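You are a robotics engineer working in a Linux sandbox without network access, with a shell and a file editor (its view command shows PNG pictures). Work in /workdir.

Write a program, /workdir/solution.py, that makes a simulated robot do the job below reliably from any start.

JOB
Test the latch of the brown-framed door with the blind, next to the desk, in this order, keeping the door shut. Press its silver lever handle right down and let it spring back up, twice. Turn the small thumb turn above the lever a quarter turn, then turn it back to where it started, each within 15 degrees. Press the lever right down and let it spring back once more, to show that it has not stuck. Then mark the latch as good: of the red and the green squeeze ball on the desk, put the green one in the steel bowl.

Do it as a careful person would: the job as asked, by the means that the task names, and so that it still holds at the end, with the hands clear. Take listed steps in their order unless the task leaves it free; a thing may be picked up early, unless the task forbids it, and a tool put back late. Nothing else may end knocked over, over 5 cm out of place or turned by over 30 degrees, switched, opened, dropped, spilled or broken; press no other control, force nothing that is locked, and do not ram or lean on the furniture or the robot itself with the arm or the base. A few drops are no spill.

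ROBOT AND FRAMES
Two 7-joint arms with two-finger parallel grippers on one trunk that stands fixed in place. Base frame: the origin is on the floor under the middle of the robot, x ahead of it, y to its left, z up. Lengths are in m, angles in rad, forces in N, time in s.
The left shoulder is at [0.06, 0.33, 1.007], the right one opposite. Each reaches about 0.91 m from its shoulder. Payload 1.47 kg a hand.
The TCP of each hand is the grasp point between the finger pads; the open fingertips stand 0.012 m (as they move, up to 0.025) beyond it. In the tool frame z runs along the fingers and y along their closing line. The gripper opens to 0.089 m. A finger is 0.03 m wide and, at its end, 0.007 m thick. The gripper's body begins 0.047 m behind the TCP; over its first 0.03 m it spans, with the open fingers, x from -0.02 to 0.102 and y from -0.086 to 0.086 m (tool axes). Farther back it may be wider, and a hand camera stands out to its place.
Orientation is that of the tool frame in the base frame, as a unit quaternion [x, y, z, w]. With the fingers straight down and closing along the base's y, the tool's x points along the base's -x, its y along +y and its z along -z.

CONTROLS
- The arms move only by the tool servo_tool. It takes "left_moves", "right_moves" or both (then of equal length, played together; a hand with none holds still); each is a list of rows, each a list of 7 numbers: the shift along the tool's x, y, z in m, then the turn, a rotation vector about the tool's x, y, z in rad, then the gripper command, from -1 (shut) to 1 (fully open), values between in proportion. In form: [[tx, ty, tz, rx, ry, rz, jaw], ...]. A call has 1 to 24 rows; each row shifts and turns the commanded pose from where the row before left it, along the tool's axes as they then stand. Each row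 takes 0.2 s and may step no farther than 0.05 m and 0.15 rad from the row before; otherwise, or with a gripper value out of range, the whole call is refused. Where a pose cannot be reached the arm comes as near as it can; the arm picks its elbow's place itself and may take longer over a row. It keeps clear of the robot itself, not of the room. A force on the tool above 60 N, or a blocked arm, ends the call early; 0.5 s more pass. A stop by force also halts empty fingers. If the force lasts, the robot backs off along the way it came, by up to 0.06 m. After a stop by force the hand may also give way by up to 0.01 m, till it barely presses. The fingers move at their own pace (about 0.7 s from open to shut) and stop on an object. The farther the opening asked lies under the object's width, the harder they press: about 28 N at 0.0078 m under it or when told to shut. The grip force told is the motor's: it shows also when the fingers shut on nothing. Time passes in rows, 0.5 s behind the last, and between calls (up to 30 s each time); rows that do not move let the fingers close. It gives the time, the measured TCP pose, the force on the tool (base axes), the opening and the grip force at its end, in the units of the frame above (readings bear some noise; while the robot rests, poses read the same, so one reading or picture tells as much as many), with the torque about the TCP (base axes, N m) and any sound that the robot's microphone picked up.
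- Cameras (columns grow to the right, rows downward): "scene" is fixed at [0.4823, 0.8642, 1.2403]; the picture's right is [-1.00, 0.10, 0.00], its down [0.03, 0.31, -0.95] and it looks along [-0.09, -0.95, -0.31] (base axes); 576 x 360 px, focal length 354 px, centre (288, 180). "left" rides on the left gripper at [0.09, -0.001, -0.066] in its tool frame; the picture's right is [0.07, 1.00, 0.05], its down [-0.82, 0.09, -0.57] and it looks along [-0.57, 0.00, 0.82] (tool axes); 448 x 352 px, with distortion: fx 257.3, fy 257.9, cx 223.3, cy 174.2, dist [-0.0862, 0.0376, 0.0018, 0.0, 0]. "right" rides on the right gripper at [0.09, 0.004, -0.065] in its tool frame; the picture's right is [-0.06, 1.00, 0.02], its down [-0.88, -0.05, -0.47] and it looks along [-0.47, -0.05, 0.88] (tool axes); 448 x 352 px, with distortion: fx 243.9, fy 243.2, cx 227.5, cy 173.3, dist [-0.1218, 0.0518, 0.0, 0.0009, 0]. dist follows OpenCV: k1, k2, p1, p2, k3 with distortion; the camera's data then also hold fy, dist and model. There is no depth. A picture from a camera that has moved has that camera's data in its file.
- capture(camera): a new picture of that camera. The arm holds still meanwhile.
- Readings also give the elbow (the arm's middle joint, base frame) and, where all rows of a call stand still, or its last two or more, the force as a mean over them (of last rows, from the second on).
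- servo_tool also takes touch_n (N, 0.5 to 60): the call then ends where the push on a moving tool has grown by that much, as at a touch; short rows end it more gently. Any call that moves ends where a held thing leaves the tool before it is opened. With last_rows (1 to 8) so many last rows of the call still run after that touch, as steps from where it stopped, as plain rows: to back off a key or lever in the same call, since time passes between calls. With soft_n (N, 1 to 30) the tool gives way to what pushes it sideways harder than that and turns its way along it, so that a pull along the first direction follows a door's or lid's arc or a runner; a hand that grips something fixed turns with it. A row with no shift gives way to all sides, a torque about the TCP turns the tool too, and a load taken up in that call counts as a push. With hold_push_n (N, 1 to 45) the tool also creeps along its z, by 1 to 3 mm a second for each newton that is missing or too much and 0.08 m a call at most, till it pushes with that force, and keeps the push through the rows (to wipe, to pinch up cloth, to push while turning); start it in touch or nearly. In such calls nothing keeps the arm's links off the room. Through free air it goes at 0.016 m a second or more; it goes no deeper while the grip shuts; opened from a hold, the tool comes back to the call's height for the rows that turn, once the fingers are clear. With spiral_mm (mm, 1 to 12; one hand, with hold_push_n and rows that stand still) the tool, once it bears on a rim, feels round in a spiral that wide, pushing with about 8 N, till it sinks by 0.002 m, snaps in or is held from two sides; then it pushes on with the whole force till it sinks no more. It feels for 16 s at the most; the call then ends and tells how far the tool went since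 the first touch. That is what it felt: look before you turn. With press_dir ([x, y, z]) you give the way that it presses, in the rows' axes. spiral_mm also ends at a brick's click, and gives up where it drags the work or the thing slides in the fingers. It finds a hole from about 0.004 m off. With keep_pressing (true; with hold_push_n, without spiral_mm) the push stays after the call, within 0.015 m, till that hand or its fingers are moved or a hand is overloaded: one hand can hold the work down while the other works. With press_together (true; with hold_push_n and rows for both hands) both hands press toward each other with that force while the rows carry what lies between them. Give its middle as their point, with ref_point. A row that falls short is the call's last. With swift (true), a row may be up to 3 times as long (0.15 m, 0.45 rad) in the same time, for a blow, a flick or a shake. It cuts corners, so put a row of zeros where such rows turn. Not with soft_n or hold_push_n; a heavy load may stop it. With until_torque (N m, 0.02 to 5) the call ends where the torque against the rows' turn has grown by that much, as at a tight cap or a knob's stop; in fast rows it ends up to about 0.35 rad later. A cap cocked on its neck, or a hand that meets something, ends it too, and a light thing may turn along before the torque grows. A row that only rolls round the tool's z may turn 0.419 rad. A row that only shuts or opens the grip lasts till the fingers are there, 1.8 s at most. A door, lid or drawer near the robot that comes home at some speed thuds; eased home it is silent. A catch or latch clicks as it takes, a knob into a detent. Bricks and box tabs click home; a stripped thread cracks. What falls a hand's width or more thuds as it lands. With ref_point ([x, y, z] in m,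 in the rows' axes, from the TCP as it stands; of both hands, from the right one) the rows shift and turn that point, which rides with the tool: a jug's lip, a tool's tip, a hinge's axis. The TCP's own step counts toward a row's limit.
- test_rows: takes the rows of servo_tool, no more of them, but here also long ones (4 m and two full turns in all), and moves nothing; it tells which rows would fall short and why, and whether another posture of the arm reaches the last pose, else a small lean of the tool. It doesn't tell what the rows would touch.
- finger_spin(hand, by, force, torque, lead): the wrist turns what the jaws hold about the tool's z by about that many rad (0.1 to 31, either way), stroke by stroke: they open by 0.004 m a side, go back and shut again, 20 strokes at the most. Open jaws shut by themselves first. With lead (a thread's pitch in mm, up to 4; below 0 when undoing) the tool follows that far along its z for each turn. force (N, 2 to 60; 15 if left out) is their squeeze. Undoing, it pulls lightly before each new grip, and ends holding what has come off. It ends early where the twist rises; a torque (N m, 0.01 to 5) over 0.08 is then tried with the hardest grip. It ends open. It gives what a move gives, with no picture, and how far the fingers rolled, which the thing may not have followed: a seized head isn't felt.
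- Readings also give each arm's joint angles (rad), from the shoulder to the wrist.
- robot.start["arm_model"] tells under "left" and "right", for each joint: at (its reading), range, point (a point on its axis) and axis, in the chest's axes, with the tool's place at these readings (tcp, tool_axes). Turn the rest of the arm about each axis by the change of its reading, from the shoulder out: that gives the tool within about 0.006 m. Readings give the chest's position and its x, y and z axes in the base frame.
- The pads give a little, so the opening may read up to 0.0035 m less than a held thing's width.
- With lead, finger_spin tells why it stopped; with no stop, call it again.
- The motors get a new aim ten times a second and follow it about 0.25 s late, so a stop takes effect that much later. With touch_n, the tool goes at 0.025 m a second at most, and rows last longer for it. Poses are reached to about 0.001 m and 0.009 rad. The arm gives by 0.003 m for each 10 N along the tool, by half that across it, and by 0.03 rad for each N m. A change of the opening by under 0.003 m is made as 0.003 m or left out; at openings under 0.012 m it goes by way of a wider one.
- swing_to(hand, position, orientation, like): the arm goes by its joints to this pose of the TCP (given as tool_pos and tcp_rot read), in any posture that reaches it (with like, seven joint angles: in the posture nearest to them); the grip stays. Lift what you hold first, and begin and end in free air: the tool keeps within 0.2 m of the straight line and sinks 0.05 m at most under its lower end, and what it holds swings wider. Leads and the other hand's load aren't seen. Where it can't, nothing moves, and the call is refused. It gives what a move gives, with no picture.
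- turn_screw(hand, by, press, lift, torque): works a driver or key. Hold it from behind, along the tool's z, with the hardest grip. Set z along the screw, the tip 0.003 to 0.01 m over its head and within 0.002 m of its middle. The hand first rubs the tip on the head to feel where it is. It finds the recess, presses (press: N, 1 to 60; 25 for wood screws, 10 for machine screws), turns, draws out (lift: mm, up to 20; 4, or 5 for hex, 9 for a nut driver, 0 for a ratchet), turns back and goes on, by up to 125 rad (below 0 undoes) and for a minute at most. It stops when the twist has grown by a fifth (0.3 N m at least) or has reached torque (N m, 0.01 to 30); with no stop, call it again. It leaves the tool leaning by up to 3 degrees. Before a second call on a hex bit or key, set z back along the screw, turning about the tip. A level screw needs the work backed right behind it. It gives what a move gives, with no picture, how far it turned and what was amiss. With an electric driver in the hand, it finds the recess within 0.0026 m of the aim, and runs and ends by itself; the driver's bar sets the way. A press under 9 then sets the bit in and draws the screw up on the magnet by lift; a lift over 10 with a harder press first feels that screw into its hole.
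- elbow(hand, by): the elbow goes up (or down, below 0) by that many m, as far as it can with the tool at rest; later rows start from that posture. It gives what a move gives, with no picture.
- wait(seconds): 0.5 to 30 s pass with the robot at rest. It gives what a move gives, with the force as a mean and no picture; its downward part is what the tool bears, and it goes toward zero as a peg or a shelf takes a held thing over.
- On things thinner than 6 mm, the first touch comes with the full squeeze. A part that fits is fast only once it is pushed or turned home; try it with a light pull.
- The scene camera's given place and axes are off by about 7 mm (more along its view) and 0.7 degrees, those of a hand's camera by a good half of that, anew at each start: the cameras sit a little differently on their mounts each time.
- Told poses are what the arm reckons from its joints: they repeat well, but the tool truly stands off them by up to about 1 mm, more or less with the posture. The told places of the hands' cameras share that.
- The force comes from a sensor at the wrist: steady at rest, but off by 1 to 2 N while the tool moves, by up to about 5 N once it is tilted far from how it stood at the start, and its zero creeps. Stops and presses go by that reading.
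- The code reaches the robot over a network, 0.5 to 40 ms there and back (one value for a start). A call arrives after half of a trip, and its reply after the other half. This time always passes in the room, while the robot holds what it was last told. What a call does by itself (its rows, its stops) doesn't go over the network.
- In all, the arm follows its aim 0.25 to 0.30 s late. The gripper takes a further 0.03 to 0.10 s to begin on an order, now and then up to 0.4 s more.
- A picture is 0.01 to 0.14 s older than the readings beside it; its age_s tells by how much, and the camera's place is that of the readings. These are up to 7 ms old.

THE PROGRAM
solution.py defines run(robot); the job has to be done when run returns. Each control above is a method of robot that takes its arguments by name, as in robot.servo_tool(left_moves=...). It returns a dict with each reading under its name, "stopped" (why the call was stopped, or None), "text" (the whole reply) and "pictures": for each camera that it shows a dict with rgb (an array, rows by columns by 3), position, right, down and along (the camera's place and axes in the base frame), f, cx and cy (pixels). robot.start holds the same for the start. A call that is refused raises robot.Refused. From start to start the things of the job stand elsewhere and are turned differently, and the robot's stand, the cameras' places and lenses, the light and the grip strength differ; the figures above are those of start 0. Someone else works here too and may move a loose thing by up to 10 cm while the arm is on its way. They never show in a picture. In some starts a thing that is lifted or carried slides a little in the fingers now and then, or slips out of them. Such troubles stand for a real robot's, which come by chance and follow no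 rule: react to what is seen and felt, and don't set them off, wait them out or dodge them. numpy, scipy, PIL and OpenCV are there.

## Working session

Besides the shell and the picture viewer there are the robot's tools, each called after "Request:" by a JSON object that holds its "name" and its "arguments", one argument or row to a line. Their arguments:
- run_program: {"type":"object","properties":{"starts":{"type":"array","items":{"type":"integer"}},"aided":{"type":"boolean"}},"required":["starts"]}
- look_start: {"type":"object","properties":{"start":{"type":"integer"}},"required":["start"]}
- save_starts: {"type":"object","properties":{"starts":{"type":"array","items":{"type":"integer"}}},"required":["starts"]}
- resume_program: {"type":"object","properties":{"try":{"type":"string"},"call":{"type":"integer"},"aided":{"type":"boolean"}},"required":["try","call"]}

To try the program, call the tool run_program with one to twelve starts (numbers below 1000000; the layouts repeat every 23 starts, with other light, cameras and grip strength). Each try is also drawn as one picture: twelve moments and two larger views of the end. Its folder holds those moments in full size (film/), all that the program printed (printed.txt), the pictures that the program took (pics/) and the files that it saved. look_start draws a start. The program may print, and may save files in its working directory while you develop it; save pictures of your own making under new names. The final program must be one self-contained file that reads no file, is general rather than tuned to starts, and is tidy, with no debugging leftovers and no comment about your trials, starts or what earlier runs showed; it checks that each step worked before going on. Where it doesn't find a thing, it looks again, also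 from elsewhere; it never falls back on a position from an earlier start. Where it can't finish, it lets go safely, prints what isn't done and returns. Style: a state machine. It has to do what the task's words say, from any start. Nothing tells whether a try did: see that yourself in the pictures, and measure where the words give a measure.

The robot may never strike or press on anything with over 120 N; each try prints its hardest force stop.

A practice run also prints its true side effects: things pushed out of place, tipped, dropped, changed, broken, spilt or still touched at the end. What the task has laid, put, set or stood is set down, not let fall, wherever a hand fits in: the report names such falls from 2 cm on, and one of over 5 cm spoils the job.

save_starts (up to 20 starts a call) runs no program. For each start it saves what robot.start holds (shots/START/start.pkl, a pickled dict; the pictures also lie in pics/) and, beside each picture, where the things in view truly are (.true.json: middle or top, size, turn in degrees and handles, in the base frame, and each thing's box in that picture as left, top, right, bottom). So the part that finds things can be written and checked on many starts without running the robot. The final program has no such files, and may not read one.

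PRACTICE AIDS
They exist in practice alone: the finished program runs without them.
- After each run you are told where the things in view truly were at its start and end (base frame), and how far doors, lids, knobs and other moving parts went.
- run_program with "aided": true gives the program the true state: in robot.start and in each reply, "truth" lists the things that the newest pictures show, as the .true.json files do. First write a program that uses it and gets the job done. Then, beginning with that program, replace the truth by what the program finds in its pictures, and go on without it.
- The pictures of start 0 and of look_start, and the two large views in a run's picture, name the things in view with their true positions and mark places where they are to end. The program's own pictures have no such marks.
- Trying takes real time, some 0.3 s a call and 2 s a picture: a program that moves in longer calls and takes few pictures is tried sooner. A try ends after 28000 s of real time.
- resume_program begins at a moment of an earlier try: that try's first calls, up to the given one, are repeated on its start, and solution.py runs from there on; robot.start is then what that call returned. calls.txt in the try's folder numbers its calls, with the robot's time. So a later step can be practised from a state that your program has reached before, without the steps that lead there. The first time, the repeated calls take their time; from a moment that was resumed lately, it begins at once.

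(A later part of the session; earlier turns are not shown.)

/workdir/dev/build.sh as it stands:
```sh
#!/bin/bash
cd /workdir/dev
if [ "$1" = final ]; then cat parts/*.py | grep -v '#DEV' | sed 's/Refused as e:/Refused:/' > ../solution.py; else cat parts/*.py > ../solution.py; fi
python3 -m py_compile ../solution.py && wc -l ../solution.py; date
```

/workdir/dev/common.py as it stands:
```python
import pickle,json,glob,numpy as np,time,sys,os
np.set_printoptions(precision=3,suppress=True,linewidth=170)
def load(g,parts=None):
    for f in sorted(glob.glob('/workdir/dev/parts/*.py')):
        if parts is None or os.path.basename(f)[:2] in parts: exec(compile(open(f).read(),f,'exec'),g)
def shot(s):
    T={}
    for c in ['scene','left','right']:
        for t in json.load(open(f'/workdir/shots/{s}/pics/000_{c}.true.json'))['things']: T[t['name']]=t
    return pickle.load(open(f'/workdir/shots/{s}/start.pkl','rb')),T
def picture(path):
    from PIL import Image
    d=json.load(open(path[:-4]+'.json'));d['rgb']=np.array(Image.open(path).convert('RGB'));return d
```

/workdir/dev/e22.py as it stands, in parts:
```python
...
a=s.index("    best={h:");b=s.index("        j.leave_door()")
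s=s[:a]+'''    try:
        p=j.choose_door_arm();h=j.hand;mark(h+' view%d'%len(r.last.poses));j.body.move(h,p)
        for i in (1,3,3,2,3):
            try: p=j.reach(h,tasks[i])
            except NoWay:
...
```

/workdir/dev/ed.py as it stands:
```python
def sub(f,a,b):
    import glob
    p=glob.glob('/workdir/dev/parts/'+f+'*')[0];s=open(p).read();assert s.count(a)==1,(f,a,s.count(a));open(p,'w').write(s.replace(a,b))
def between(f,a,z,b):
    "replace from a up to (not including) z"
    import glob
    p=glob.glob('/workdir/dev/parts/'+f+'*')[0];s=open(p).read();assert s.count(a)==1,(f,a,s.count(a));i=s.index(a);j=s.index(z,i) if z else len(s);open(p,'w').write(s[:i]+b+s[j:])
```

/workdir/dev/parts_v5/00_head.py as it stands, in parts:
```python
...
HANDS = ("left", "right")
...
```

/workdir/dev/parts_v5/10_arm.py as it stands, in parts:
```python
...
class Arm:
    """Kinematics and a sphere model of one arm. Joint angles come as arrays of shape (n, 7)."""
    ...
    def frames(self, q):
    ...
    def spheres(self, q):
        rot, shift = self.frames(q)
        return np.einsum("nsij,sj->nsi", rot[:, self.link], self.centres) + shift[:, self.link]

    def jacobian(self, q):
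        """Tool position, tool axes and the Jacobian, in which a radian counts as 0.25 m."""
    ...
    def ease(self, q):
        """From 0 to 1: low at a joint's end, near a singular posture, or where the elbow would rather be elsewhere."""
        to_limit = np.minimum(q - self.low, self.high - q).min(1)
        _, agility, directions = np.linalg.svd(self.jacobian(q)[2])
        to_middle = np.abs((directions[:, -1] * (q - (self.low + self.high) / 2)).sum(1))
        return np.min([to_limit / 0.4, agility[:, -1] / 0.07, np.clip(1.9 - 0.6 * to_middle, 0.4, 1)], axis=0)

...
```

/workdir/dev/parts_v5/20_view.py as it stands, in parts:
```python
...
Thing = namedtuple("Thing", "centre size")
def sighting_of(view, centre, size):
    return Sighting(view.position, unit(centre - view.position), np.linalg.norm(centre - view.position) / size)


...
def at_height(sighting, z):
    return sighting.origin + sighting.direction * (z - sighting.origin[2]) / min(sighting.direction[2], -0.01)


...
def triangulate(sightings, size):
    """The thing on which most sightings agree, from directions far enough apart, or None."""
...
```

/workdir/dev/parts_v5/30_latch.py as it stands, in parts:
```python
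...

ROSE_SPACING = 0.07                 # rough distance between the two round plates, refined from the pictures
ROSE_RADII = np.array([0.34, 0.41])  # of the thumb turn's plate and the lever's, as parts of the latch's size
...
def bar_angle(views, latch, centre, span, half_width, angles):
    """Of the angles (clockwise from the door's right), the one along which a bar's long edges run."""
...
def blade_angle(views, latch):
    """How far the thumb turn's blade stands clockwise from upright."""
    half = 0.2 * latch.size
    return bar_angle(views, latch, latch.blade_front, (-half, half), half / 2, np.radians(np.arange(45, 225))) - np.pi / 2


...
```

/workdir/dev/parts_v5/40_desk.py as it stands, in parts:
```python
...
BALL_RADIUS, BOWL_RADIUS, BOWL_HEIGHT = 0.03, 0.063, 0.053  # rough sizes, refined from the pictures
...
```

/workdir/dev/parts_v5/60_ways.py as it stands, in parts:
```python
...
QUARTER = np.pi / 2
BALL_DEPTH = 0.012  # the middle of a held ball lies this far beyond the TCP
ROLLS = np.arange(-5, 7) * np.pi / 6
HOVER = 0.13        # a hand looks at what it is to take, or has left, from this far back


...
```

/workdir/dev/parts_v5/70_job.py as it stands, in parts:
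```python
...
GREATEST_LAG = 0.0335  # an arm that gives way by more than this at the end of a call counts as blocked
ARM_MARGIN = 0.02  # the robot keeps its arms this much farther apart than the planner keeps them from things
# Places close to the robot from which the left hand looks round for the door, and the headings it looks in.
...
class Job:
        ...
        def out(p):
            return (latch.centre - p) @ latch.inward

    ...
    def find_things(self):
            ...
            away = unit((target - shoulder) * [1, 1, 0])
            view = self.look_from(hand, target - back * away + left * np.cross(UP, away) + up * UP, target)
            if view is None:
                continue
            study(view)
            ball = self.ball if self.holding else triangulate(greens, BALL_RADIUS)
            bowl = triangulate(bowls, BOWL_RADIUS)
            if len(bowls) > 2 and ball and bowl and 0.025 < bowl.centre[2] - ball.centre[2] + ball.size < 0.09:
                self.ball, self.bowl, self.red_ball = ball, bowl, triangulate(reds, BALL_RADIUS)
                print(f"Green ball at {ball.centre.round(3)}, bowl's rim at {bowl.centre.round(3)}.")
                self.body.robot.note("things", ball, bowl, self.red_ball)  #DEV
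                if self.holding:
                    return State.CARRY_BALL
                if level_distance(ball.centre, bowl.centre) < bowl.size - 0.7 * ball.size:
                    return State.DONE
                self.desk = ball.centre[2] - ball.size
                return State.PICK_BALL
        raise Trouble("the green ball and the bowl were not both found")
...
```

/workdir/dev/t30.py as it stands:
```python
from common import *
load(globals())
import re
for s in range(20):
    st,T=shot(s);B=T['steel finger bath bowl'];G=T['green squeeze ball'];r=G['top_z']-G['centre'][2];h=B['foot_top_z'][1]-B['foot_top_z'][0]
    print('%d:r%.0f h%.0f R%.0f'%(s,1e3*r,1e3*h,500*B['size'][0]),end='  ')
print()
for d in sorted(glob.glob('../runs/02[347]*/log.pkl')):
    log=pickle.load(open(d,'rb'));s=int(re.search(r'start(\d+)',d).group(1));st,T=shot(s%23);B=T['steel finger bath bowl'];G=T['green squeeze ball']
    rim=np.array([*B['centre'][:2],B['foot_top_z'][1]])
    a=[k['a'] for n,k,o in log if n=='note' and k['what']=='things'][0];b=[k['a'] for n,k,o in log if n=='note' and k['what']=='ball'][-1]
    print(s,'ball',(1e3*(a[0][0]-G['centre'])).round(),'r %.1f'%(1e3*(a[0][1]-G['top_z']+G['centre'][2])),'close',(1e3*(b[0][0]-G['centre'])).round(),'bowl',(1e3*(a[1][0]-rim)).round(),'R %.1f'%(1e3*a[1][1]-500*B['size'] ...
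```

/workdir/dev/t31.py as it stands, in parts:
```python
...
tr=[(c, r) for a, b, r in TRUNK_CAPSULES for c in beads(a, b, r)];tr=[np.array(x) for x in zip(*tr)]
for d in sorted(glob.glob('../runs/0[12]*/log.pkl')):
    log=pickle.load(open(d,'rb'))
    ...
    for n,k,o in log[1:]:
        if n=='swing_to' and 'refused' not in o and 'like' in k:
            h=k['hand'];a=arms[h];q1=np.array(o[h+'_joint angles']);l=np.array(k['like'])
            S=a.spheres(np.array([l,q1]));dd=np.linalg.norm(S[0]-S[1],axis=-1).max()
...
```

```bash
cd /workdir/dev && export OMP_NUM_THREADS=1 OPENBLAS_NUM_THREADS=1 && python3 t30.py
```

```text
0:r29 h53 R58  1:r29 h43 R60  2:r31 h53 R63  3:r29 h46 R56  4:r33 h57 R62  5:r32 h57 R68  6:r31 h54 R64  7:r31 h50 R63  8:r31 h57 R62  9:r33 h60 R72  10:r29 h44 R59  11:r28 h47 R60  12:r32 h59 R70  13:r33 h63 R70  14:r32 h52 R68  15:r32 h55 R70  16:r28 h51 R60  17:r32 h51 R70  18:r32 h60 R70  19:r30 h53 R57  
23 ball [ 1. -4. -9.] r 0.5 close [ 6. -2. -0.] bowl [  9.  -1. -12.] R 1.3
26 ball [ 1.  1. -9.] r 0.8 close [ 1. -1. -4.] bowl [  4.   1. -10.] R 0.6
28 ball [ 1.  2. 16.] r -0.7 close [-7.  5.  5.] bowl [-5.  8. 10.] R -2.2
29 ball [  6.  -3. -13.] r 1.8 close [ 5.  1. -4.] bowl [ 11.  -2. -11.] R 0.9
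36 ball [-3.  1.  2.] r 0.2 close [-2.  3.  4.] bowl [-3.  1.  2.] R -1.6
39 ball [  2.  -1. -13.] r 0.7 close [ 0.  1. -4.] bowl [  5.  -2. -11.] R 0.4
23 ball [ 1. -4. -9.] r 0.6 close [ 6. -2. -0.] bowl [  9.  -2. -12.] R 1.4
30 ball [-2. -1. -8.] r 1.3 close [-5.  6.  5.] bowl [  7.  -3. -11.] R 0.8
31 ball [ 2. -1.  0.] r 0.5 close [ 1. -0. -4.] bowl [-2.  2.  2.] R -1.5
36 ball [-3.  1.  2.] r 0.2 close [-2.  3.  4.] bowl [-3.  1.  2.] R -1.6
24 ball [-0. -2. -3.] r -0.0 close [-3. -1.  1.] bowl [-3. -2.  4.] R -0.3
32 ball [-4.  0.  9.] r -1.1 close [-1.  3.  4.] bowl [-10.   1.   6.] R -2.9
33 ball [-2. -2. -3.] r 0.4 close [-1.  3.  2.] bowl [-3. -0. -4.] R -0.5
34 ball [ 2.  0. -4.] r 0.6 close [-1. -3. -2.] bowl [ 2. -0. -4.] R -0.4
35 ball [-3. -0.  3.] r 0.7 close [-5. -1.  5.] bowl [-7.  1.  6.] R -2.6
37 ball [ 2.  4. -5.] r 0.3 close [ 6.  5. -9.] bowl [-17.   4.   8.] R -3.5
38 ball [1. 1. 3.] r 0.4 close [ 2.  1. -1.] bowl [-5. -1.  5.] R -2.1
40 ball [-2. -1.  5.] r -0.6 close [-4. -2. -1.] bowl [-32.   6.  27.] R -4.9
41 ball [ 0. -1.  2.] r 0.4 close [-1.  1. -0.] bowl [-4.  1.  5.] R -2.1
42 ball [ 0. -8.  9.] r -1.1 close [-4. -0.  1.] bowl [-6. -5.  8.] R -1.3
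50 ball [-3. -5.  2.] r -1.2 close [ 3. -3.  5.] bowl [-15.   7.   9.] R -3.0
71 ball [ 1. -2. -2.] r 0.9 close [-1. -6.  1.] bowl [ 6. -3. -6.] R 0.2
```

```bash
cd /workdir/dev && export OMP_NUM_THREADS=1 OPENBLAS_NUM_THREADS=1 && (DOOR=1 python3 fake.py 11 16 13 4 2 > /tmp/f_before.txt &) ; python3 ana.py 1 ../runs/027_start34 | head -60; sleep 100; cat /tmp/f_before.txt
```

```text
0.0 ['FIND_DOOR', 'left']
  reach left 1.96 [ 0.77 -0.58 -0.39  1.97  0.81  1.2  -2.51] ease 1.00 z [ 0.08 -0.9  -0.43] x [-0.95 -0.19  0.24] swings 0
  reach left 1.76 [ 2.06 -0.71 -0.75  1.82  2.65 -1.03 -0.01] ease 1.00 z [ 0.2  -0.71 -0.68] x [-0.16  0.66 -0.73] swings 9
18.4 ['MEASURE_LATCH', 'left']
23.1 [{'left': [np.float64(1.354162292069439), -inf, -inf], 'right': [np.float64(1.1235200966685315), np.float64(1.382977266352345), np.float64(1.1318738352745332)]}]
  reach right 0.57 [ 1.89  0.56 -1.62  2.63  1.73 -0.9  -0.55] ease 0.75 z [ 0.47 -0.88 -0.1 ] x [ 0.05 -0.09  1.  ] swings 9
54.6 ['FEEL_LEVER', 'right']
  reach right 1.35 [ 1.57  0.64 -1.25  2.91  1.54 -0.96  0.01] ease 0.47 z [ 0.4  -0.91  0.  ] x [0. 0. 1.] swings 0
65.4 ['PRESS_LEVER', 'right']
/027_start34 PRESS_LEVER off right [ 1.66  1.57 -1.63  2.84  2.23  0.03 -0.71] D 1.81 dd 0.292 oth 0.122 ease 0.81
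  reach right 1.42 [ 1.66  1.57 -1.63  2.84  2.23  0.03 -0.71] ease 0.77 z [ 0.4  -0.91  0.  ] x [0. 0. 1.] swings 4
85.5 ['CHECK_LEVER', 'right']
  reach right 2.02 [ 2.05  0.58 -1.65  2.56  1.93 -0.97 -0.73] ease 0.99 z [ 0.46 -0.88 -0.1 ] x [ 0.05 -0.09  1.  ] swings 1
89.1 ['PRESS_LEVER', 'right']
/027_start34 PRESS_LEVER off right [ 1.66  1.34 -1.53  2.8   2.22 -0.39 -0.81] D 2.07 dd 0.372 oth 0.110 ease 0.67
/027_start34 PRESS_LEVER off right [ 1.57  1.39 -1.2   2.78  2.07 -0.69 -0.39] D 0.80 dd 0.152 oth 0.114 ease 0.94
/027_start34 PRESS_LEVER off right [ 1.6   1.46 -1.34  2.8   2.11 -0.45 -0.49] D 0.90 dd 0.159 oth 0.120 ease 0.81
/027_start34 PRESS_LEVER off right [ 1.63  1.52 -1.48  2.82  2.16 -0.21 -0.59] D 1.21 dd 0.195 oth 0.124 ease 0.78
/027_start34 PRESS_LEVER off right [ 1.67  1.58 -1.62  2.84  2.21  0.03 -0.69] D 1.82 dd 0.295 oth 0.123 ease 0.79
  reach right 1.45 [ 1.67  1.58 -1.62  2.84  2.21  0.03 -0.69] ease 0.79 z [ 0.4  -0.91  0.  ] x [0. 0. 1.] swings 11
118.5 ['CHECK_LEVER', 'right']
  reach right 2.01 [ 2.05  0.58 -1.65  2.56  1.93 -0.98 -0.72] ease 0.98 z [ 0.46 -0.88 -0.1 ] x [ 0.05 -0.09  1.  ] swings 1
122.1 ['TURN_THUMB', 'right']
  reach right 1.14 [ 0.82 -0.34 -0.67  2.99  0.89 -1.47 -0.46] ease 0.43 z [ 0.74 -0.67  0.  ] x [0. 0. 1.] swings 6
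145.8 ['RETURN_THUMB', 'right']
154.4 ['PRESS_LEVER', 'right']
  reach right 1.35 [ 1.67  1.58 -1.62  2.84  2.21  0.03 -0.68] ease 0.79 z [ 0.4  -0.91  0.  ] x [0. 0. 1.] swings 10
183.7 ['CHECK_LEVER', 'right']
  reach right 2.02 [ 2.01  0.8  -1.67  2.52  2.1  -0.79 -0.87] ease 1.00 z [ 0.46 -0.88 -0.1 ] x [ 0.05 -0.09  1.  ] swings 3
188.1 ['LEAVE_DOOR', 'right']
190.3 ['FIND_THINGS', 'right']
  reach left 1.78 [ 1.78 -0.59 -0.56  2.39  2.03 -1.1  -0.73] ease 1.00 z [ 0.68 -0.14 -0.72] x [0.6  0.68 0.43] swings 2
  reach left 2.02 [ 1.96 -0.06 -0.47  2.49  1.78 -1.06 -0.8 ] ease 0.85 z [ 0.85 -0.1  -0.51] x [ 0.51 -0.04  0.86] swings 0
202.8 ['PICK_BALL', 'right']
  reach left 1.63 [ 0.69 -0.05 -0.06  2.24 -0.    0.95 -2.62] ease 0.88 z [ 0.  0. -1.] x [-0.99  0.11  0.  ] swings 7
225.1 ['CARRY_BALL', 'left']
229.1 ['SET_BALL_DOWN', 'left']
241.2 ['CHECK_BALL', 'left']
11 look:9(2.1) right view4:9(0.9) F0.42:3(1.4) L0.42:0(1.7) L0.42:0(1.7) T:9(1.1) L0.42:2(1.1) TROUBLE  12s
16 look:13(1.8) left view4:8(1.1) F0.51:0(1.0) L0.51:0(1.1) L0.51:0(1.1) T:7(1.7) L0.51:9(0.7) TROUBLE  20s
13 look:15(1.8) left view4:9(1.1) F0.42:0(1.2) L0.42:0(1.3) L0.42:1(1.2) T:1(1.7) L0.42:7(1.2) TROUBLE  13s
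4 look:7(1.8) left view4:16(1.1) F0.22:1(1.1) L0.22:0(1.1) L0.22:0(1.1) T:0(2.2) L0.41:2(1.1) TROUBLE  17s
2 look:9(2.1) right view13:5(1.2) F0.42:0(1.4) L0.42:0(1.4) L0.42:0(1.4) T:0(1.9) L0.42:0(1.4) TROUBLE  10s
```

```bash
cd /workdir/dev && export OMP_NUM_THREADS=1 OPENBLAS_NUM_THREADS=1 && python3 - <<'E'
from ed import *
between('10','    def ease(self, q):','    def self_clearance','''    def ease(self, q):
        """From 0 to 1: low at a joint's end, near a singular posture, or where the elbow would rather be elsewhere.

        The robot likes its joints in the middle of their ranges, and each elbow on its own side of the trunk.
        """
        to_limit = np.minimum(q - self.low, self.high - q).min(1)
        _, agility, directions = np.linalg.svd(self.jacobian(q)[2])
        to_middle = np.abs((directions[:, -1] * (q - (self.low + self.high) / 2)).sum(1))
        rot, shift = self.frames(q)
        elbow_out = (rot[:, 3] @ self.points[3] + shift[:, 3])[:, 1] * np.sign(self.points[0, 1])
        liking = np.clip(np.minimum(1.9 - 0.6 * to_middle, elbow_out / 0.15), 0.4, 1)
        return np.min([to_limit / 0.4, agility[:, -1] / 0.07, liking], axis=0)

''')
E
cat > t33.py <<'E'
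from common import *
load(globals())
import re
# own-side elbow offset of chosen plans in past runs
for d in sorted(glob.glob('../runs/02[3-7]*/log.pkl')):
    log=pickle.load(open(d,'rb'));st=log[0][2];arms={h:Arm(h,st) for h in HANDS};out=[];state=''
    for n,k,o in log[1:]:
        if n=='note' and k['what']=='state': state=k['a'][0]
        if n=='note' and k['what']=='reach':
            h=k['a'][0];a=arms[h];Q=k['a'][1][1];rot,shift=a.frames(Q)
            e=(rot[:,3]@a.points[3]+shift[:,3])[:,1]*np.sign(a.points[0,1])
            if e.min()<.15: out.append('%s/%s %.2f %.2f'%(state[:7],h[0],e[0],e.min()))
    print(d[8:20],out)
E
python3 t33.py; DOOR=1 python3 fake.py 11 16 13 4 2
```

```text
023_start23/ ['FEEL_LE/l 0.15 0.10', 'PRESS_L/l 0.13 0.10', 'PRESS_L/l 0.13 0.10', 'TURN_TH/l 0.18 0.12', 'PRESS_L/l 0.13 0.10']
023_start26/ ['MEASURE/l 0.14 0.05', 'FEEL_LE/l 0.08 0.06', 'PRESS_L/l 0.09 0.06', 'PRESS_L/l 0.09 0.06', 'TURN_TH/l 0.10 0.06', 'PRESS_L/l 0.09 0.06', 'PICK_BA/l 0.13 0.13']
023_start28/ ['MEASURE/l 0.25 0.14', 'FEEL_LE/l 0.20 0.14', 'PRESS_L/l 0.16 0.14', 'PRESS_L/l 0.16 0.14', 'PRESS_L/l 0.16 0.14']
023_start29/ ['MEASURE/l 0.21 0.10', 'FEEL_LE/l 0.17 0.11', 'PRESS_L/l 0.13 0.11', 'PRESS_L/l 0.12 0.10', 'TURN_TH/l 0.18 0.13', 'PRESS_L/l 0.12 0.10']
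023_start36/ ['MEASURE/l 0.19 0.07', 'FEEL_LE/l 0.16 0.07', 'PRESS_L/l 0.09 0.06', 'PRESS_L/l 0.09 0.06', 'TURN_TH/l 0.16 0.09', 'PRESS_L/l 0.09 0.06']
023_start39/ ['FEEL_LE/l 0.12 0.08', 'PRESS_L/l 0.11 0.08', 'PRESS_L/l 0.11 0.08', 'PRESS_L/l 0.09 0.05']
024_start23/ ['FEEL_LE/l 0.15 0.10', 'PRESS_L/l 0.13 0.10', 'PRESS_L/l 0.13 0.10', 'TURN_TH/l 0.17 0.12', 'PRESS_L/l 0.13 0.10']
024_start30/ ['PICK_BA/r 0.05 0.04']
024_start31/ ['PICK_BA/l 0.06 0.04']
024_start36/ ['MEASURE/l 0.19 0.09', 'FEEL_LE/l 0.16 0.07', 'PRESS_L/l 0.07 0.06', 'PRESS_L/l 0.09 0.06', 'TURN_TH/l 0.15 0.08', 'PRESS_L/l 0.09 0.06']
025_start0/l ['FIND_TH/l 0.05 0.05', 'PICK_BA/l 0.12 0.11', 'FIND_TH/l 0.05 0.05', 'PICK_BA/l 0.12 0.11']
025_start12/ []
025_start2/l ['PICK_BA/r 0.08 0.06', 'PICK_BA/r 0.13 0.10']
025_start3/l []
025_start7/l ['PICK_BA/r 0.05 0.04', 'PICK_BA/l 0.05 0.04', 'FIND_TH/l 0.05 0.05', 'FIND_TH/l 0.09 0.09', 'FIND_TH/l 0.09 0.09', 'FIND_TH/l 0.12 0.12', 'FIND_TH/l 0.13 0.13', 'FIND_TH/l 0.09 0.09', 'FIND_TH/l 0.11 0.11', 'FIND_TH/l 0.09 0.09']
025_start9/l []
026_start10/ ['FIND_TH/l 0.14 0.14', 'PICK_BA/l 0.13 0.13']
026_start15/ []
026_start2/l ['FIND_TH/l 0.13 0.13']
026_start7/l ['PICK_BA/l 0.06 0.04', 'CARRY_B/l 0.09 0.09', 'FIND_TH/l 0.07 0.07', 'PICK_BA/r 0.15 0.12']
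027_start24/ ['MEASURE/l 0.14 0.04', 'FEEL_LE/l 0.07 0.05', 'PRESS_L/l 0.07 0.05', 'PRESS_L/l 0.07 0.05', 'TURN_TH/l 0.08 0.04', 'PRESS_L/l 0.07 0.05', 'PICK_BA/l 0.13 0.11']
027_start32/ ['PICK_BA/l 0.11 0.09']
027_start33/ ['MEASURE/l 0.19 0.08', 'FEEL_LE/l 0.11 0.08', 'PRESS_L/l 0.11 0.08', 'PRESS_L/l 0.10 0.08', 'TURN_TH/l 0.16 0.11', 'PRESS_L/l 0.11 0.08']
027_start34/ ['FEEL_LE/r 0.14 0.14', 'PRESS_L/r 0.03 0.03', 'PRESS_L/r 0.03 0.03', 'PRESS_L/r 0.03 0.03', 'CHECK_L/r 0.12 0.12']
027_start35/ []
027_start37/ ['MEASURE/r 0.13 0.08', 'FEEL_LE/r 0.10 0.10', 'PRESS_L/r 0.14 0.10', 'PRESS_L/r 0.14 0.10', 'TURN_TH/r 0.11 0.11', 'PRESS_L/r 0.14 0.10']
027_start38/ ['MEASURE/r 0.16 0.07', 'FEEL_LE/r 0.12 0.12', 'PRESS_L/r 0.17 0.12', 'PRESS_L/r 0.17 0.12', 'TURN_TH/r 0.13 0.13', 'PRESS_L/r 0.17 0.13']
027_start40/ ['MEASURE/r 0.13 0.10', 'FEEL_LE/r 0.11 0.11', 'PRESS_L/r 0.15 0.12', 'PRESS_L/r 0.15 0.12', 'TURN_TH/r 0.10 0.10', 'PRESS_L/r 0.15 0.12']
027_start41/ ['MEASURE/l 0.18 0.08', 'FEEL_LE/l 0.17 0.09', 'PRESS_L/l 0.11 0.09', 'PRESS_L/l 0.11 0.09', 'TURN_TH/l 0.18 0.11', 'PRESS_L/l 0.11 0.09']
027_start42/ ['MEASURE/l 0.26 0.15', 'FEEL_LE/l 0.19 0.15', 'PRESS_L/l 0.17 0.15', 'PRESS_L/l 0.17 0.15', 'PRESS_L/l 0.16 0.15']
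027_start50/ ['PRESS_L/r 0.19 0.15', 'PRESS_L/r 0.17 0.13', 'PICK_BA/l 0.14 0.11']
027_start71/ ['PICK_BA/r 0.09 0.06']
11 look:9(2.1) right view4:8(0.9) F0.51:0(1.3) L0.51:0(1.3) L0.51:0(1.3) T:9(1.2) L0.42:2(1.2) TROUBLE  13s
16 look:13(1.8) right view4:8(0.5) F0.51:4(0.4) L0.51:1(0.7) L0.51:1(0.7) T:11(0.7) L0.51:1(1.2) TROUBLE  17s
13 look:15(1.8) right view4:8(1.1) F0.41:0(1.4) L0.41:0(1.4) L0.41:0(1.4) T:0(2.0) L0.41:0(1.4) TROUBLE  11s
4 look:7(1.8) right view4:3(0.8) F0.42:12(0.9) L0.42:0(1.5) L0.42:0(1.5) T:13(1.7) L0.41:15(1.0) TROUBLE  15s
2 look:9(2.1) right view13:6(1.2) F0.42:0(1.4) L0.42:0(1.4) L0.42:0(1.4) T:0(1.9) L0.42:0(1.4) TROUBLE  12s
```

```bash
cd /workdir/dev && export OMP_NUM_THREADS=1 OPENBLAS_NUM_THREADS=1 && cat > t34.py <<'E'
from common import *
load(globals())
rows=[]
for d in sorted(glob.glob('../runs/0[12]*/log.pkl')):
    log=pickle.load(open(d,'rb'))
    if not isinstance(log,list) or not isinstance(log[0],tuple) or log[0][0]!='start': continue
    st=log[0][2];arms={h:Arm(h,st) for h in HANDS}
    for n,k,o in log[1:]:
        if n=='swing_to' and 'refused' not in o:
            h=k['hand'];a=arms[h];like=np.array(k['like']);q=np.array(o[h+'_joint angles'])
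            dd=np.linalg.norm(a.spheres(q[None])[0]-a.spheres(like[None])[0],axis=-1).max()
            rot,shift=a.frames(like[None]);e=(rot[:,3]@a.points[3]+shift[:,3])[0];e[1]*=np.sign(a.points[0,1])
            c=a.spheres(like[None])[0]
            rows.append([*e,dd,(np.hypot(c[:,0]+.085,c[:,1])-a.radii)[a.link>1].min(),(np.hypot(c[:,0],c[:,1])-a.radii)[a.link>1].min(),*like,h=='left'])
R=np.array(rows);np.save('/tmp/sw.npy',R)
import matplotlib;matplotlib.use('Agg');import matplotlib.pyplot as P
f,ax=P.subplots(1,3,figsize=(18,6));bad=R[:,3]>.06
for x,(i,j) in zip(ax,((1,0),(1,2),(4,2))):
    x.scatter(R[~bad,i],R[~bad,j],s=4,c='b');x.scatter(R[bad,i],R[bad,j],s=R[bad,3]*300,c='r',alpha=.6);x.set_xlabel('xyzdm'[i]);x.set_ylabel('xyzdm'[j])
P.tight_layout();P.savefig('/tmp/sw.png',dpi=80)
E
python3 t34.py 2>&1 | tail -3
```

```text
    import matplotlib;matplotlib.use('Agg');import matplotlib.pyplot as P
    ^^^^^^^^^^^^^^^^^
ModuleNotFoundError: No module named 'matplotlib'
```

```bash
cd /workdir/dev && python3 - <<'E'
import numpy as np
np.set_printoptions(precision=2,suppress=True,linewidth=170)
R=np.load('/tmp/sw.npy');bad=R[:,3]>.06
print(len(R),bad.sum())
xs=[-.3,0,.05,.1,.15,.2,.25,.4];ys=[0,.06,.09,.12,.15,.2,.3,.7]
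print('rows y, cols x',xs)
for a,b in zip(ys,ys[1:]):
    print(a,b,['%d/%d'%((bad&m).sum(),m.sum()) for c,d in zip(xs,xs[1:]) for m in [(R[:,1]>=a)&(R[:,1]<b)&(R[:,0]>=c)&(R[:,0]<d)]])
for col in (4,5):
    e=[-.1,0,.02,.04,.06,.08,.1,.12,.15,.2,.5]
    print(col,['%.2f:%d/%d'%(c,(bad&m).sum(),m.sum()) for c,d in zip(e,e[1:]) for m in [(R[:,col]>=c)&(R[:,col]<d)]])
print(R[bad&(R[:,1]<.13)])
E
```

```text
2127 80
rows y, cols x [-0.3, 0, 0.05, 0.1, 0.15, 0.2, 0.25, 0.4]
0 0.06 ['0/0', '5/9', '8/19', '2/15', '1/1', '0/0', '0/0']
0.06 0.09 ['0/0', '2/12', '4/23', '1/10', '2/6', '1/1', '0/0']
0.09 0.12 ['1/6', '1/26', '3/18', '1/12', '0/9', '2/2', '0/0']
0.12 0.15 ['0/22', '0/15', '1/25', '0/18', '0/10', '0/2', '2/2']
0.15 0.2 ['0/64', '0/22', '1/29', '1/33', '0/12', '0/14', '0/2']
0.2 0.3 ['0/172', '0/54', '3/117', '5/128', '0/41', '0/11', '0/0']
0.3 0.7 ['12/592', '0/173', '2/199', '2/94', '3/68', '3/24', '11/15']
4 ['-0.10:0/0', '0.00:0/0', '0.02:0/0', '0.04:0/0', '0.06:0/4', '0.08:8/72', '0.10:7/107', '0.12:13/129', '0.15:11/335', '0.20:41/1480']
5 ['-0.10:0/0', '0.00:5/14', '0.02:4/47', '0.04:12/67', '0.06:5/80', '0.08:4/93', '0.10:3/119', '0.12:9/240', '0.15:11/690', '0.20:27/777']
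[[ 0.09  0.11  1.21  0.15  0.16  0.09 -1.48 -0.9   1.09  1.8  -0.47 -1.48  1.81  0.  ]
 [ 0.11  0.09  1.18  0.21  0.15  0.09 -1.59 -1.05  1.    1.78 -0.35 -1.54  1.99  0.  ]
 [ 0.13  0.08  1.15  0.26  0.15  0.08 -1.7  -1.18  0.89  1.77 -0.22 -1.58  2.17  0.  ]
 [ 0.16  0.07  1.12  0.31  0.15  0.08 -1.81 -1.29  0.78  1.76 -0.09 -1.6   2.35  0.  ]
 [ 0.19  0.08  1.1   0.34  0.17  0.1  -1.93 -1.4   0.65  1.76  0.04 -1.6   2.53  0.  ]
 [ 0.22  0.09  1.08  0.36  0.2   0.12 -2.06 -1.48  0.52  1.76  0.17 -1.59  2.7   0.  ]
 [ 0.25  0.1   1.06  0.39  0.23  0.15 -2.2  -1.55  0.38  1.77  0.29 -1.56  2.87  0.  ]
 [ 0.27  0.13  1.05  0.4   0.27  0.19 -2.35 -1.6   0.23  1.79  0.41 -1.51  3.04  0.  ]
 [ 0.05  0.08  1.17  0.14  0.11  0.05  1.8   0.93 -1.34  2.53  1.99 -0.83 -0.45  0.  ]
 [ 0.05  0.05  1.11  0.19  0.09  0.02  1.81  1.17 -1.36  2.68  2.15 -0.55 -0.52  0.  ]
 [ 0.04  0.04  1.05  0.27  0.08  0.01  1.81  1.41 -1.39  2.82  2.31 -0.26 -0.6   0.  ]
 [ 0.1   0.07  1.14  0.15  0.14  0.07  1.63  1.04 -1.33  2.91  2.04 -0.66 -0.26  0.  ]
 [ 0.04  0.04  1.05  0.26  0.08  0.01  1.81  1.4  -1.38  2.83  2.28 -0.27 -0.57  0.  ]
 [ 0.07  0.06  1.12  0.33  0.1   0.04 -1.44 -1.24  1.09  1.65 -0.14  1.3   1.4   0.  ]
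 [ 0.    0.12  1.21  0.09  0.1   0.06 -1.07 -0.88  1.27  1.89 -1.34  1.49  1.98  0.  ]
 [ 0.09  0.04  1.06  0.08  0.13  0.06 -1.51 -1.39  1.49  1.49 -0.02  1.17  1.42  0.  ]
 [ 0.05  0.04  1.05  0.27  0.09  0.01  1.79  1.39 -1.39  2.78  2.29 -0.28 -0.6   0.  ]
 [ 0.07  0.07  1.15  0.2   0.12  0.05  1.71  1.03 -1.28  2.83  2.06 -0.59 -0.43  0.  ]
 [ 0.05  0.04  1.05  0.27  0.09  0.01  1.79  1.39 -1.39  2.79  2.29 -0.28 -0.59  0.  ]
 [ 0.07  0.06  1.12  0.37  0.12  0.04  1.73  1.2  -1.74  2.88  1.73 -0.33 -0.41  0.  ]
 [ 0.21  0.11  1.14  0.13  0.19  0.16  1.18  1.1  -1.53  2.92  2.26 -0.67 -0.42  0.  ]
 [ 0.15  0.06  1.09  0.17  0.18  0.11  1.42  1.31 -1.62  2.86  2.22 -0.34 -0.59  0.  ]
 [ 0.09  0.03  1.03  0.25  0.12  0.04  1.66  1.51 -1.71  2.8   2.19 -0.01 -0.76  0.  ]
 [ 0.07  0.1   1.19  0.26  0.14  0.07  1.61  0.75 -0.46  1.71 -0.21 -0.9   0.44  1.  ]
 [ 0.05  0.1   1.19  0.14  0.12  0.04  1.73  0.74 -0.54  1.73  0.01 -0.89  0.38  1.  ]
 [ 0.06  0.08  1.17  0.11  0.11  0.06 -1.42 -1.09  0.88  1.71  1.07  1.35  1.97  0.  ]
 [ 0.04  0.08  1.17  0.09  0.1   0.04 -1.32 -1.09  1.06  1.45  1.42  1.42  2.04  1.  ]
 [-0.01  0.11  1.2   0.07  0.09  0.02 -1.07 -0.94  1.06  1.55  1.42  1.23  1.66  1.  ]
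 [ 0.03  0.08  1.17  0.08  0.1   0.04 -1.26 -1.06  1.12  1.51  1.39  1.46  1.93  1.  ]
 [ 0.08  0.03  1.01  0.29  0.12  0.04  1.66  1.57 -1.63  2.84  2.23  0.03 -0.71  0.  ]
 [ 0.09  0.04  1.07  0.37  0.13  0.05  1.66  1.34 -1.53  2.8   2.22 -0.39 -0.81  0.  ]
 [ 0.11  0.04  1.04  0.15  0.15  0.07  1.57  1.39 -1.2   2.78  2.07 -0.69 -0.39  0.  ]
 [ 0.1   0.04  1.03  0.16  0.14  0.06  1.6   1.46 -1.34  2.8   2.11 -0.45 -0.49  0.  ]
 [ 0.09  0.03  1.02  0.19  0.13  0.05  1.63  1.52 -1.48  2.82  2.16 -0.21 -0.59  0.  ]
 [ 0.08  0.03  1.01  0.3   0.12  0.04  1.67  1.58 -1.62  2.84  2.21  0.03 -0.69  0.  ]]
```

```bash
cd /workdir/dev && export OMP_NUM_THREADS=1 OPENBLAS_NUM_THREADS=1 && sed -i 's|elbow_out / 0.15|elbow_out / 0.07|' parts/10_arm.py && sed -i "s|glob.glob('/workdir/dev/parts/\*.py')|glob.glob('/workdir/dev/'+os.environ.get('PARTS','parts')+'/*.py')|" common.py && (PARTS=parts_v5 python3 fake.py $(seq 0 19) > /tmp/f_before.txt & python3 fake.py $(seq 0 19) > /tmp/f_after.txt; wait); paste -d'\n' /tmp/f_before.txt /tmp/f_after.txt
```

```text
0 look:8(2.1) left view4:8(1.1) F0.42:8(1.5) L0.42:0(1.9) L0.42:0(1.9) T:9(1.8) L0.22:0(1.6) leave:3 desk:8(1.7) left tilt 0.00 0.00:4(1.9) 13s
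0 look:8(2.1) left view4:8(1.1) F0.42:8(1.5) L0.42:0(1.9) L0.42:0(1.9) T:10(1.8) L0.22:0(1.6) leave:3 desk:8(1.7) left tilt 0.00 0.00:4(1.9) 13s
1 look:9(2.1) left view13:15(1.2) F0.42:0(1.8) L0.42:0(1.9) L0.42:0(1.9) T:2(1.8) L0.42:2(1.7) leave:0 desk:10(1.8) left tilt 0.00 0.00:3(1.9) 16s
1 look:9(2.1) left view13:15(1.4) F0.42:0(1.4) L0.42:0(1.5) L0.42:0(1.5) T:0(1.9) L0.42:0(1.5) leave:2 desk:13(1.7) left tilt 0.00 0.00:4(1.9) 17s
2 look:9(2.1) right view13:5(1.2) F0.42:0(1.4) L0.42:0(1.4) L0.42:0(1.4) T:0(1.9) L0.42:0(1.4) leave:0 desk:5(1.9) right tilt 0.00 0.65:7(1.1) 17s
2 look:9(2.1) right view13:5(1.2) F0.42:0(1.4) L0.42:0(1.4) L0.42:0(1.4) T:0(2.0) L0.42:0(1.4) leave:1 desk:5(2.1) right tilt 0.00 0.65:5(1.2) 17s
3 look:10(1.8) left view13:9(1.8) F0.42:0(1.9) L0.42:0(1.9) L0.42:0(1.9) T:0(2.0) L0.42:0(1.9) leave:1 desk:9(1.8) left tilt 0.00 0.00:4(1.7) 15s
3 look:10(1.8) left view13:13(1.7) F0.42:0(1.7) L0.42:0(1.8) L0.42:0(1.8) T:0(2.2) L0.42:0(1.7) leave:0 desk:4(2.0) left tilt 0.00 0.00:7(1.7) 15s
4 look:7(1.8) left view4:16(1.1) F0.22:1(1.1) L0.22:0(1.1) L0.22:0(1.1) T:0(2.2) L0.41:2(1.1) leave:0 desk:10(1.8) left tilt 0.00 0.45:6(1.5) 21s
4 look:7(1.8) left view4:16(1.1) F0.22:1(1.1) L0.22:0(1.1) L0.22:0(1.1) T:0(2.2) L0.41:2(1.1) leave:0 desk:10(1.8) left tilt 0.00 0.45:6(1.5) 21s
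5 look:6(2.0) left view13:10(1.2) F0.22:0(1.6) L0.22:0(1.7) L0.22:0(1.7) T:0(2.2) L0.22:0(1.6) leave:0 desk:9(1.8) left tilt 0.00 0.00:1(1.9) 16s
5 look:6(2.0) left view13:10(1.2) F0.22:0(1.6) L0.22:0(1.7) L0.22:0(1.7) T:0(2.2) L0.22:0(1.6) leave:0 desk:9(1.8) left tilt 0.00 0.00:1(1.9) 16s
6 look:9(2.0) left view4:7(1.1) F0.42:7(1.2) L0.42:0(1.6) L0.42:0(1.6) T:10(1.8) L0.41:4(1.3) leave:8 desk:7(2.0) left tilt 0.00 0.00:1(2.1) 20s
6 look:9(2.0) left view4:7(1.1) F0.41:6(1.2) L0.41:0(1.5) L0.41:0(1.5) T:0(2.1) L0.41:0(1.5) leave:6 desk:20(1.8) left tilt 0.00 0.00:1(2.1) 21s
7 look:11(2.1) right view13:7(1.5) F0.00:2(2.1) L0.00:0(2.2) L0.00:0(2.2) T:0(2.1) L0.00:0(2.1) leave:2 desk:12(1.8) left tilt 0.00 0.45:2(1.5) 8s
7 look:11(2.1) right view13:7(1.5) F0.00:2(2.1) L0.00:0(2.2) L0.00:0(2.2) T:0(2.1) L0.00:0(2.1) leave:2 desk:12(1.8) left tilt 0.00 0.45:2(1.5) 8s
8 look:10(2.1) right view13:9(1.5) F0.00:2(1.9) L0.00:0(2.0) L0.00:0(1.9) T:1(2.0) L0.00:2(1.9) leave:0 desk:14(1.8) left tilt 0.00 0.45:8(1.4) 9s
8 look:10(2.1) right view13:9(1.5) F0.00:2(1.9) L0.00:0(2.0) L0.00:0(1.9) T:1(2.0) L0.00:2(1.9) leave:0 desk:14(1.8) left tilt 0.00 0.45:6(1.4) 9s
9 look:14(1.8) right view13:8(1.5) F0.22:0(1.8) L0.22:0(1.9) L0.22:0(1.9) T:0(2.2) L0.22:0(1.9) leave:1 desk:6(2.1) left tilt 0.00 0.45:6(1.4) 11s
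9 look:14(1.8) right view13:8(1.5) F0.22:0(1.8) L0.22:0(1.9) L0.22:0(1.9) T:0(2.2) L0.22:0(1.9) leave:1 desk:6(2.1) left tilt 0.00 0.45:6(1.4) 11s
10 look:8(1.8) left view13:3(2.1) F0.00:0(2.2) L0.00:0(2.2) L0.00:0(2.2) T:0(2.2) L0.00:0(2.2) leave:0 desk:5(2.0) left tilt 0.00 0.00:2(1.9) 10s
10 look:8(1.8) left view13:6(1.8) F0.00:0(2.2) L0.00:0(2.2) L0.00:0(2.2) T:0(2.2) L0.00:0(2.2) leave:1 desk:3(1.8) left tilt 0.00 0.00:3(1.9) 10s
11 look:9(2.1) right view4:9(0.9) F0.42:3(1.4) L0.42:0(1.7) L0.42:0(1.7) T:9(1.1) L0.42:2(1.1) leave:4 desk:0(2.0) left tilt 0.00 0.00:3(1.8) 15s
11 look:9(2.1) right view4:9(0.9) F0.42:2(1.2) L0.42:0(1.5) L0.42:0(1.5) T:12(1.0) L0.42:1(1.2) leave:0 desk:0(2.0) left tilt 0.00 0.00:3(1.8) 16s
12 look:1(2.1) right view13:8(1.5) F0.42:0(1.6) L0.42:0(1.7) L0.42:0(1.7) T:0(2.0) L0.42:0(1.6) leave:0 desk:2(2.0) left tilt 0.00 0.25:2(1.5) 15s
12 look:1(2.1) right view13:8(1.5) F0.42:0(1.6) L0.42:0(1.7) L0.42:0(1.7) T:0(2.0) L0.42:0(1.6) leave:0 desk:2(2.0) left tilt 0.00 0.25:2(1.5) 15s
13 look:15(1.8) left view4:9(1.1) F0.42:0(1.2) L0.42:0(1.3) L0.42:1(1.2) T:1(1.7) L0.42:7(1.2) leave:2 desk:7(1.8) left tilt 0.00 0.00:2(2.0) 16s
13 look:15(1.8) left view4:9(1.1) F0.42:0(1.2) L0.42:0(1.3) L0.42:1(1.2) T:1(1.7) L0.42:7(1.2) leave:2 desk:7(1.8) left tilt 0.00 0.00:2(2.0) 16s
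14 look:9(2.1) right view13:8(1.8) F0.00:0(2.2) L0.00:0(2.2) L0.00:0(2.2) T:0(2.1) L0.00:0(2.2) leave:1 desk:1(2.1) left tilt 0.00 0.25:3(1.6) 7s
14 look:9(2.1) right view13:9(1.8) F0.00:0(2.2) L0.00:0(2.2) L0.00:0(2.2) T:0(2.2) L0.00:0(2.2) leave:0 desk:1(2.1) left tilt 0.00 0.25:3(1.6) 7s
15 look:1(2.1) right view13:8(1.8) F0.00:0(2.2) L0.00:0(2.2) L0.00:0(2.2) T:0(2.1) L0.00:0(2.2) leave:0 desk:7(1.9) left tilt 0.00 0.00:1(2.0) 8s
15 look:1(2.1) right view13:8(1.8) F0.00:0(2.2) L0.00:0(2.2) L0.00:0(2.2) T:0(2.1) L0.00:0(2.2) leave:0 desk:7(1.9) left tilt 0.00 0.00:1(2.0) 8s
16 look:13(1.8) left view4:8(1.1) F0.51:0(1.0) L0.51:0(1.1) L0.51:0(1.1) T:7(1.7) L0.51:9(0.7) leave:1 desk:4(2.0) left tilt 0.00 0.00:9(1.7) 26s
16 look:13(1.8) left view4:8(1.1) F0.51:0(1.0) L0.51:0(1.1) L0.51:0(1.1) T:7(1.7) L0.51:6(0.7) leave:6 desk:6(2.0) left tilt 0.00 0.00:9(1.7) 29s
17 look:4(1.9) right view13:11(1.4) F0.00:0(2.1) L0.00:0(2.2) L0.00:0(2.2) T:0(2.0) L0.00:0(2.1) leave:0 desk:7(1.9) left tilt 0.00 0.00:1(1.7) 12s
17 look:4(1.9) right view13:7(1.4) F0.00:0(2.1) L0.00:0(2.1) L0.00:0(2.1) T:0(1.9) L0.00:0(2.1) leave:0 desk:7(1.9) left tilt 0.00 0.00:1(1.7) 13s
18 look:5(2.0) left view13:9(1.4) F0.42:0(1.6) L0.42:0(1.7) L0.42:0(1.7) T:0(1.9) L0.42:0(1.6) leave:0 desk:9(1.8) left tilt 0.00 0.00:1(2.0) 15s
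18 look:5(2.0) left view13:9(1.4) F0.42:0(1.6) L0.42:0(1.7) L0.42:0(1.7) T:0(1.9) L0.42:0(1.6) leave:0 desk:9(1.8) left tilt 0.00 0.00:1(2.0) 15s
19 look:9(2.1) left view13:7(1.8) F0.00:0(2.2) L0.00:0(2.2) L0.00:0(2.2) T:0(2.2) L0.00:0(2.2) leave:0 desk:10(2.1) left tilt 0.00 0.45:4(1.5) 7s
19 look:9(2.1) left view13:7(1.8) F0.00:0(2.2) L0.00:0(2.2) L0.00:0(2.2) T:0(2.2) L0.00:0(2.2) leave:0 desk:10(2.1) left tilt 0.00 0.45:4(1.5) 6s
```

```bash
cd /workdir/dev && python3 - <<'E'
from ed import *
sub('70','''                self.ball, self.bowl, self.red_ball = ball, bowl, triangulate(reds, BALL_RADIUS)
''','''                usual_rim = ball.centre[2] - ball.size + BOWL_HEIGHT * bowl.size / BOWL_RADIUS
                bowl = Thing(at_height(sighting_of(view, *bowl), (bowl.centre[2] + usual_rim) / 2), bowl.size)
                self.ball, self.bowl, self.red_ball = ball, bowl, triangulate(reds, BALL_RADIUS)
''')
sub('60','''BALL_DEPTH = 0.012  # the middle of a held ball lies this far beyond the TCP
ROLLS = np.arange(-5, 7) * np.pi / 6
''','''ROLLS = np.arange(-5, 7) * np.pi / 6
BALL_DEPTH = 0.012  # the middle of a held ball lies this far beyond the TCP
''')
sub('30','''    half = 0.2 * latch.size
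    return bar_angle(views, latch, latch.blade_front, (-half, half), half / 2, np.radians(np.arange(45, 225))) - np.pi / 2
''','''    half, angles = 0.2 * latch.size, np.radians(np.arange(45, 225))
    return bar_angle(views, latch, latch.blade_front, (-half, half), half / 2, angles) - np.pi / 2
''')
sub('30','''ROSE_SPACING = 0.07                 #''','''ROSE_SPACING = 0.07                  #''')
sub('70','''ARM_MARGIN = 0.02  # the''','''ARM_MARGIN = 0.02      # the''')
E
./build.sh; awk 'length>120 && !/#DEV/ {print FILENAME": "FNR": "length}' parts/*.py
```

```text
1576 ../solution.py
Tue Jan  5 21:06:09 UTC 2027
```

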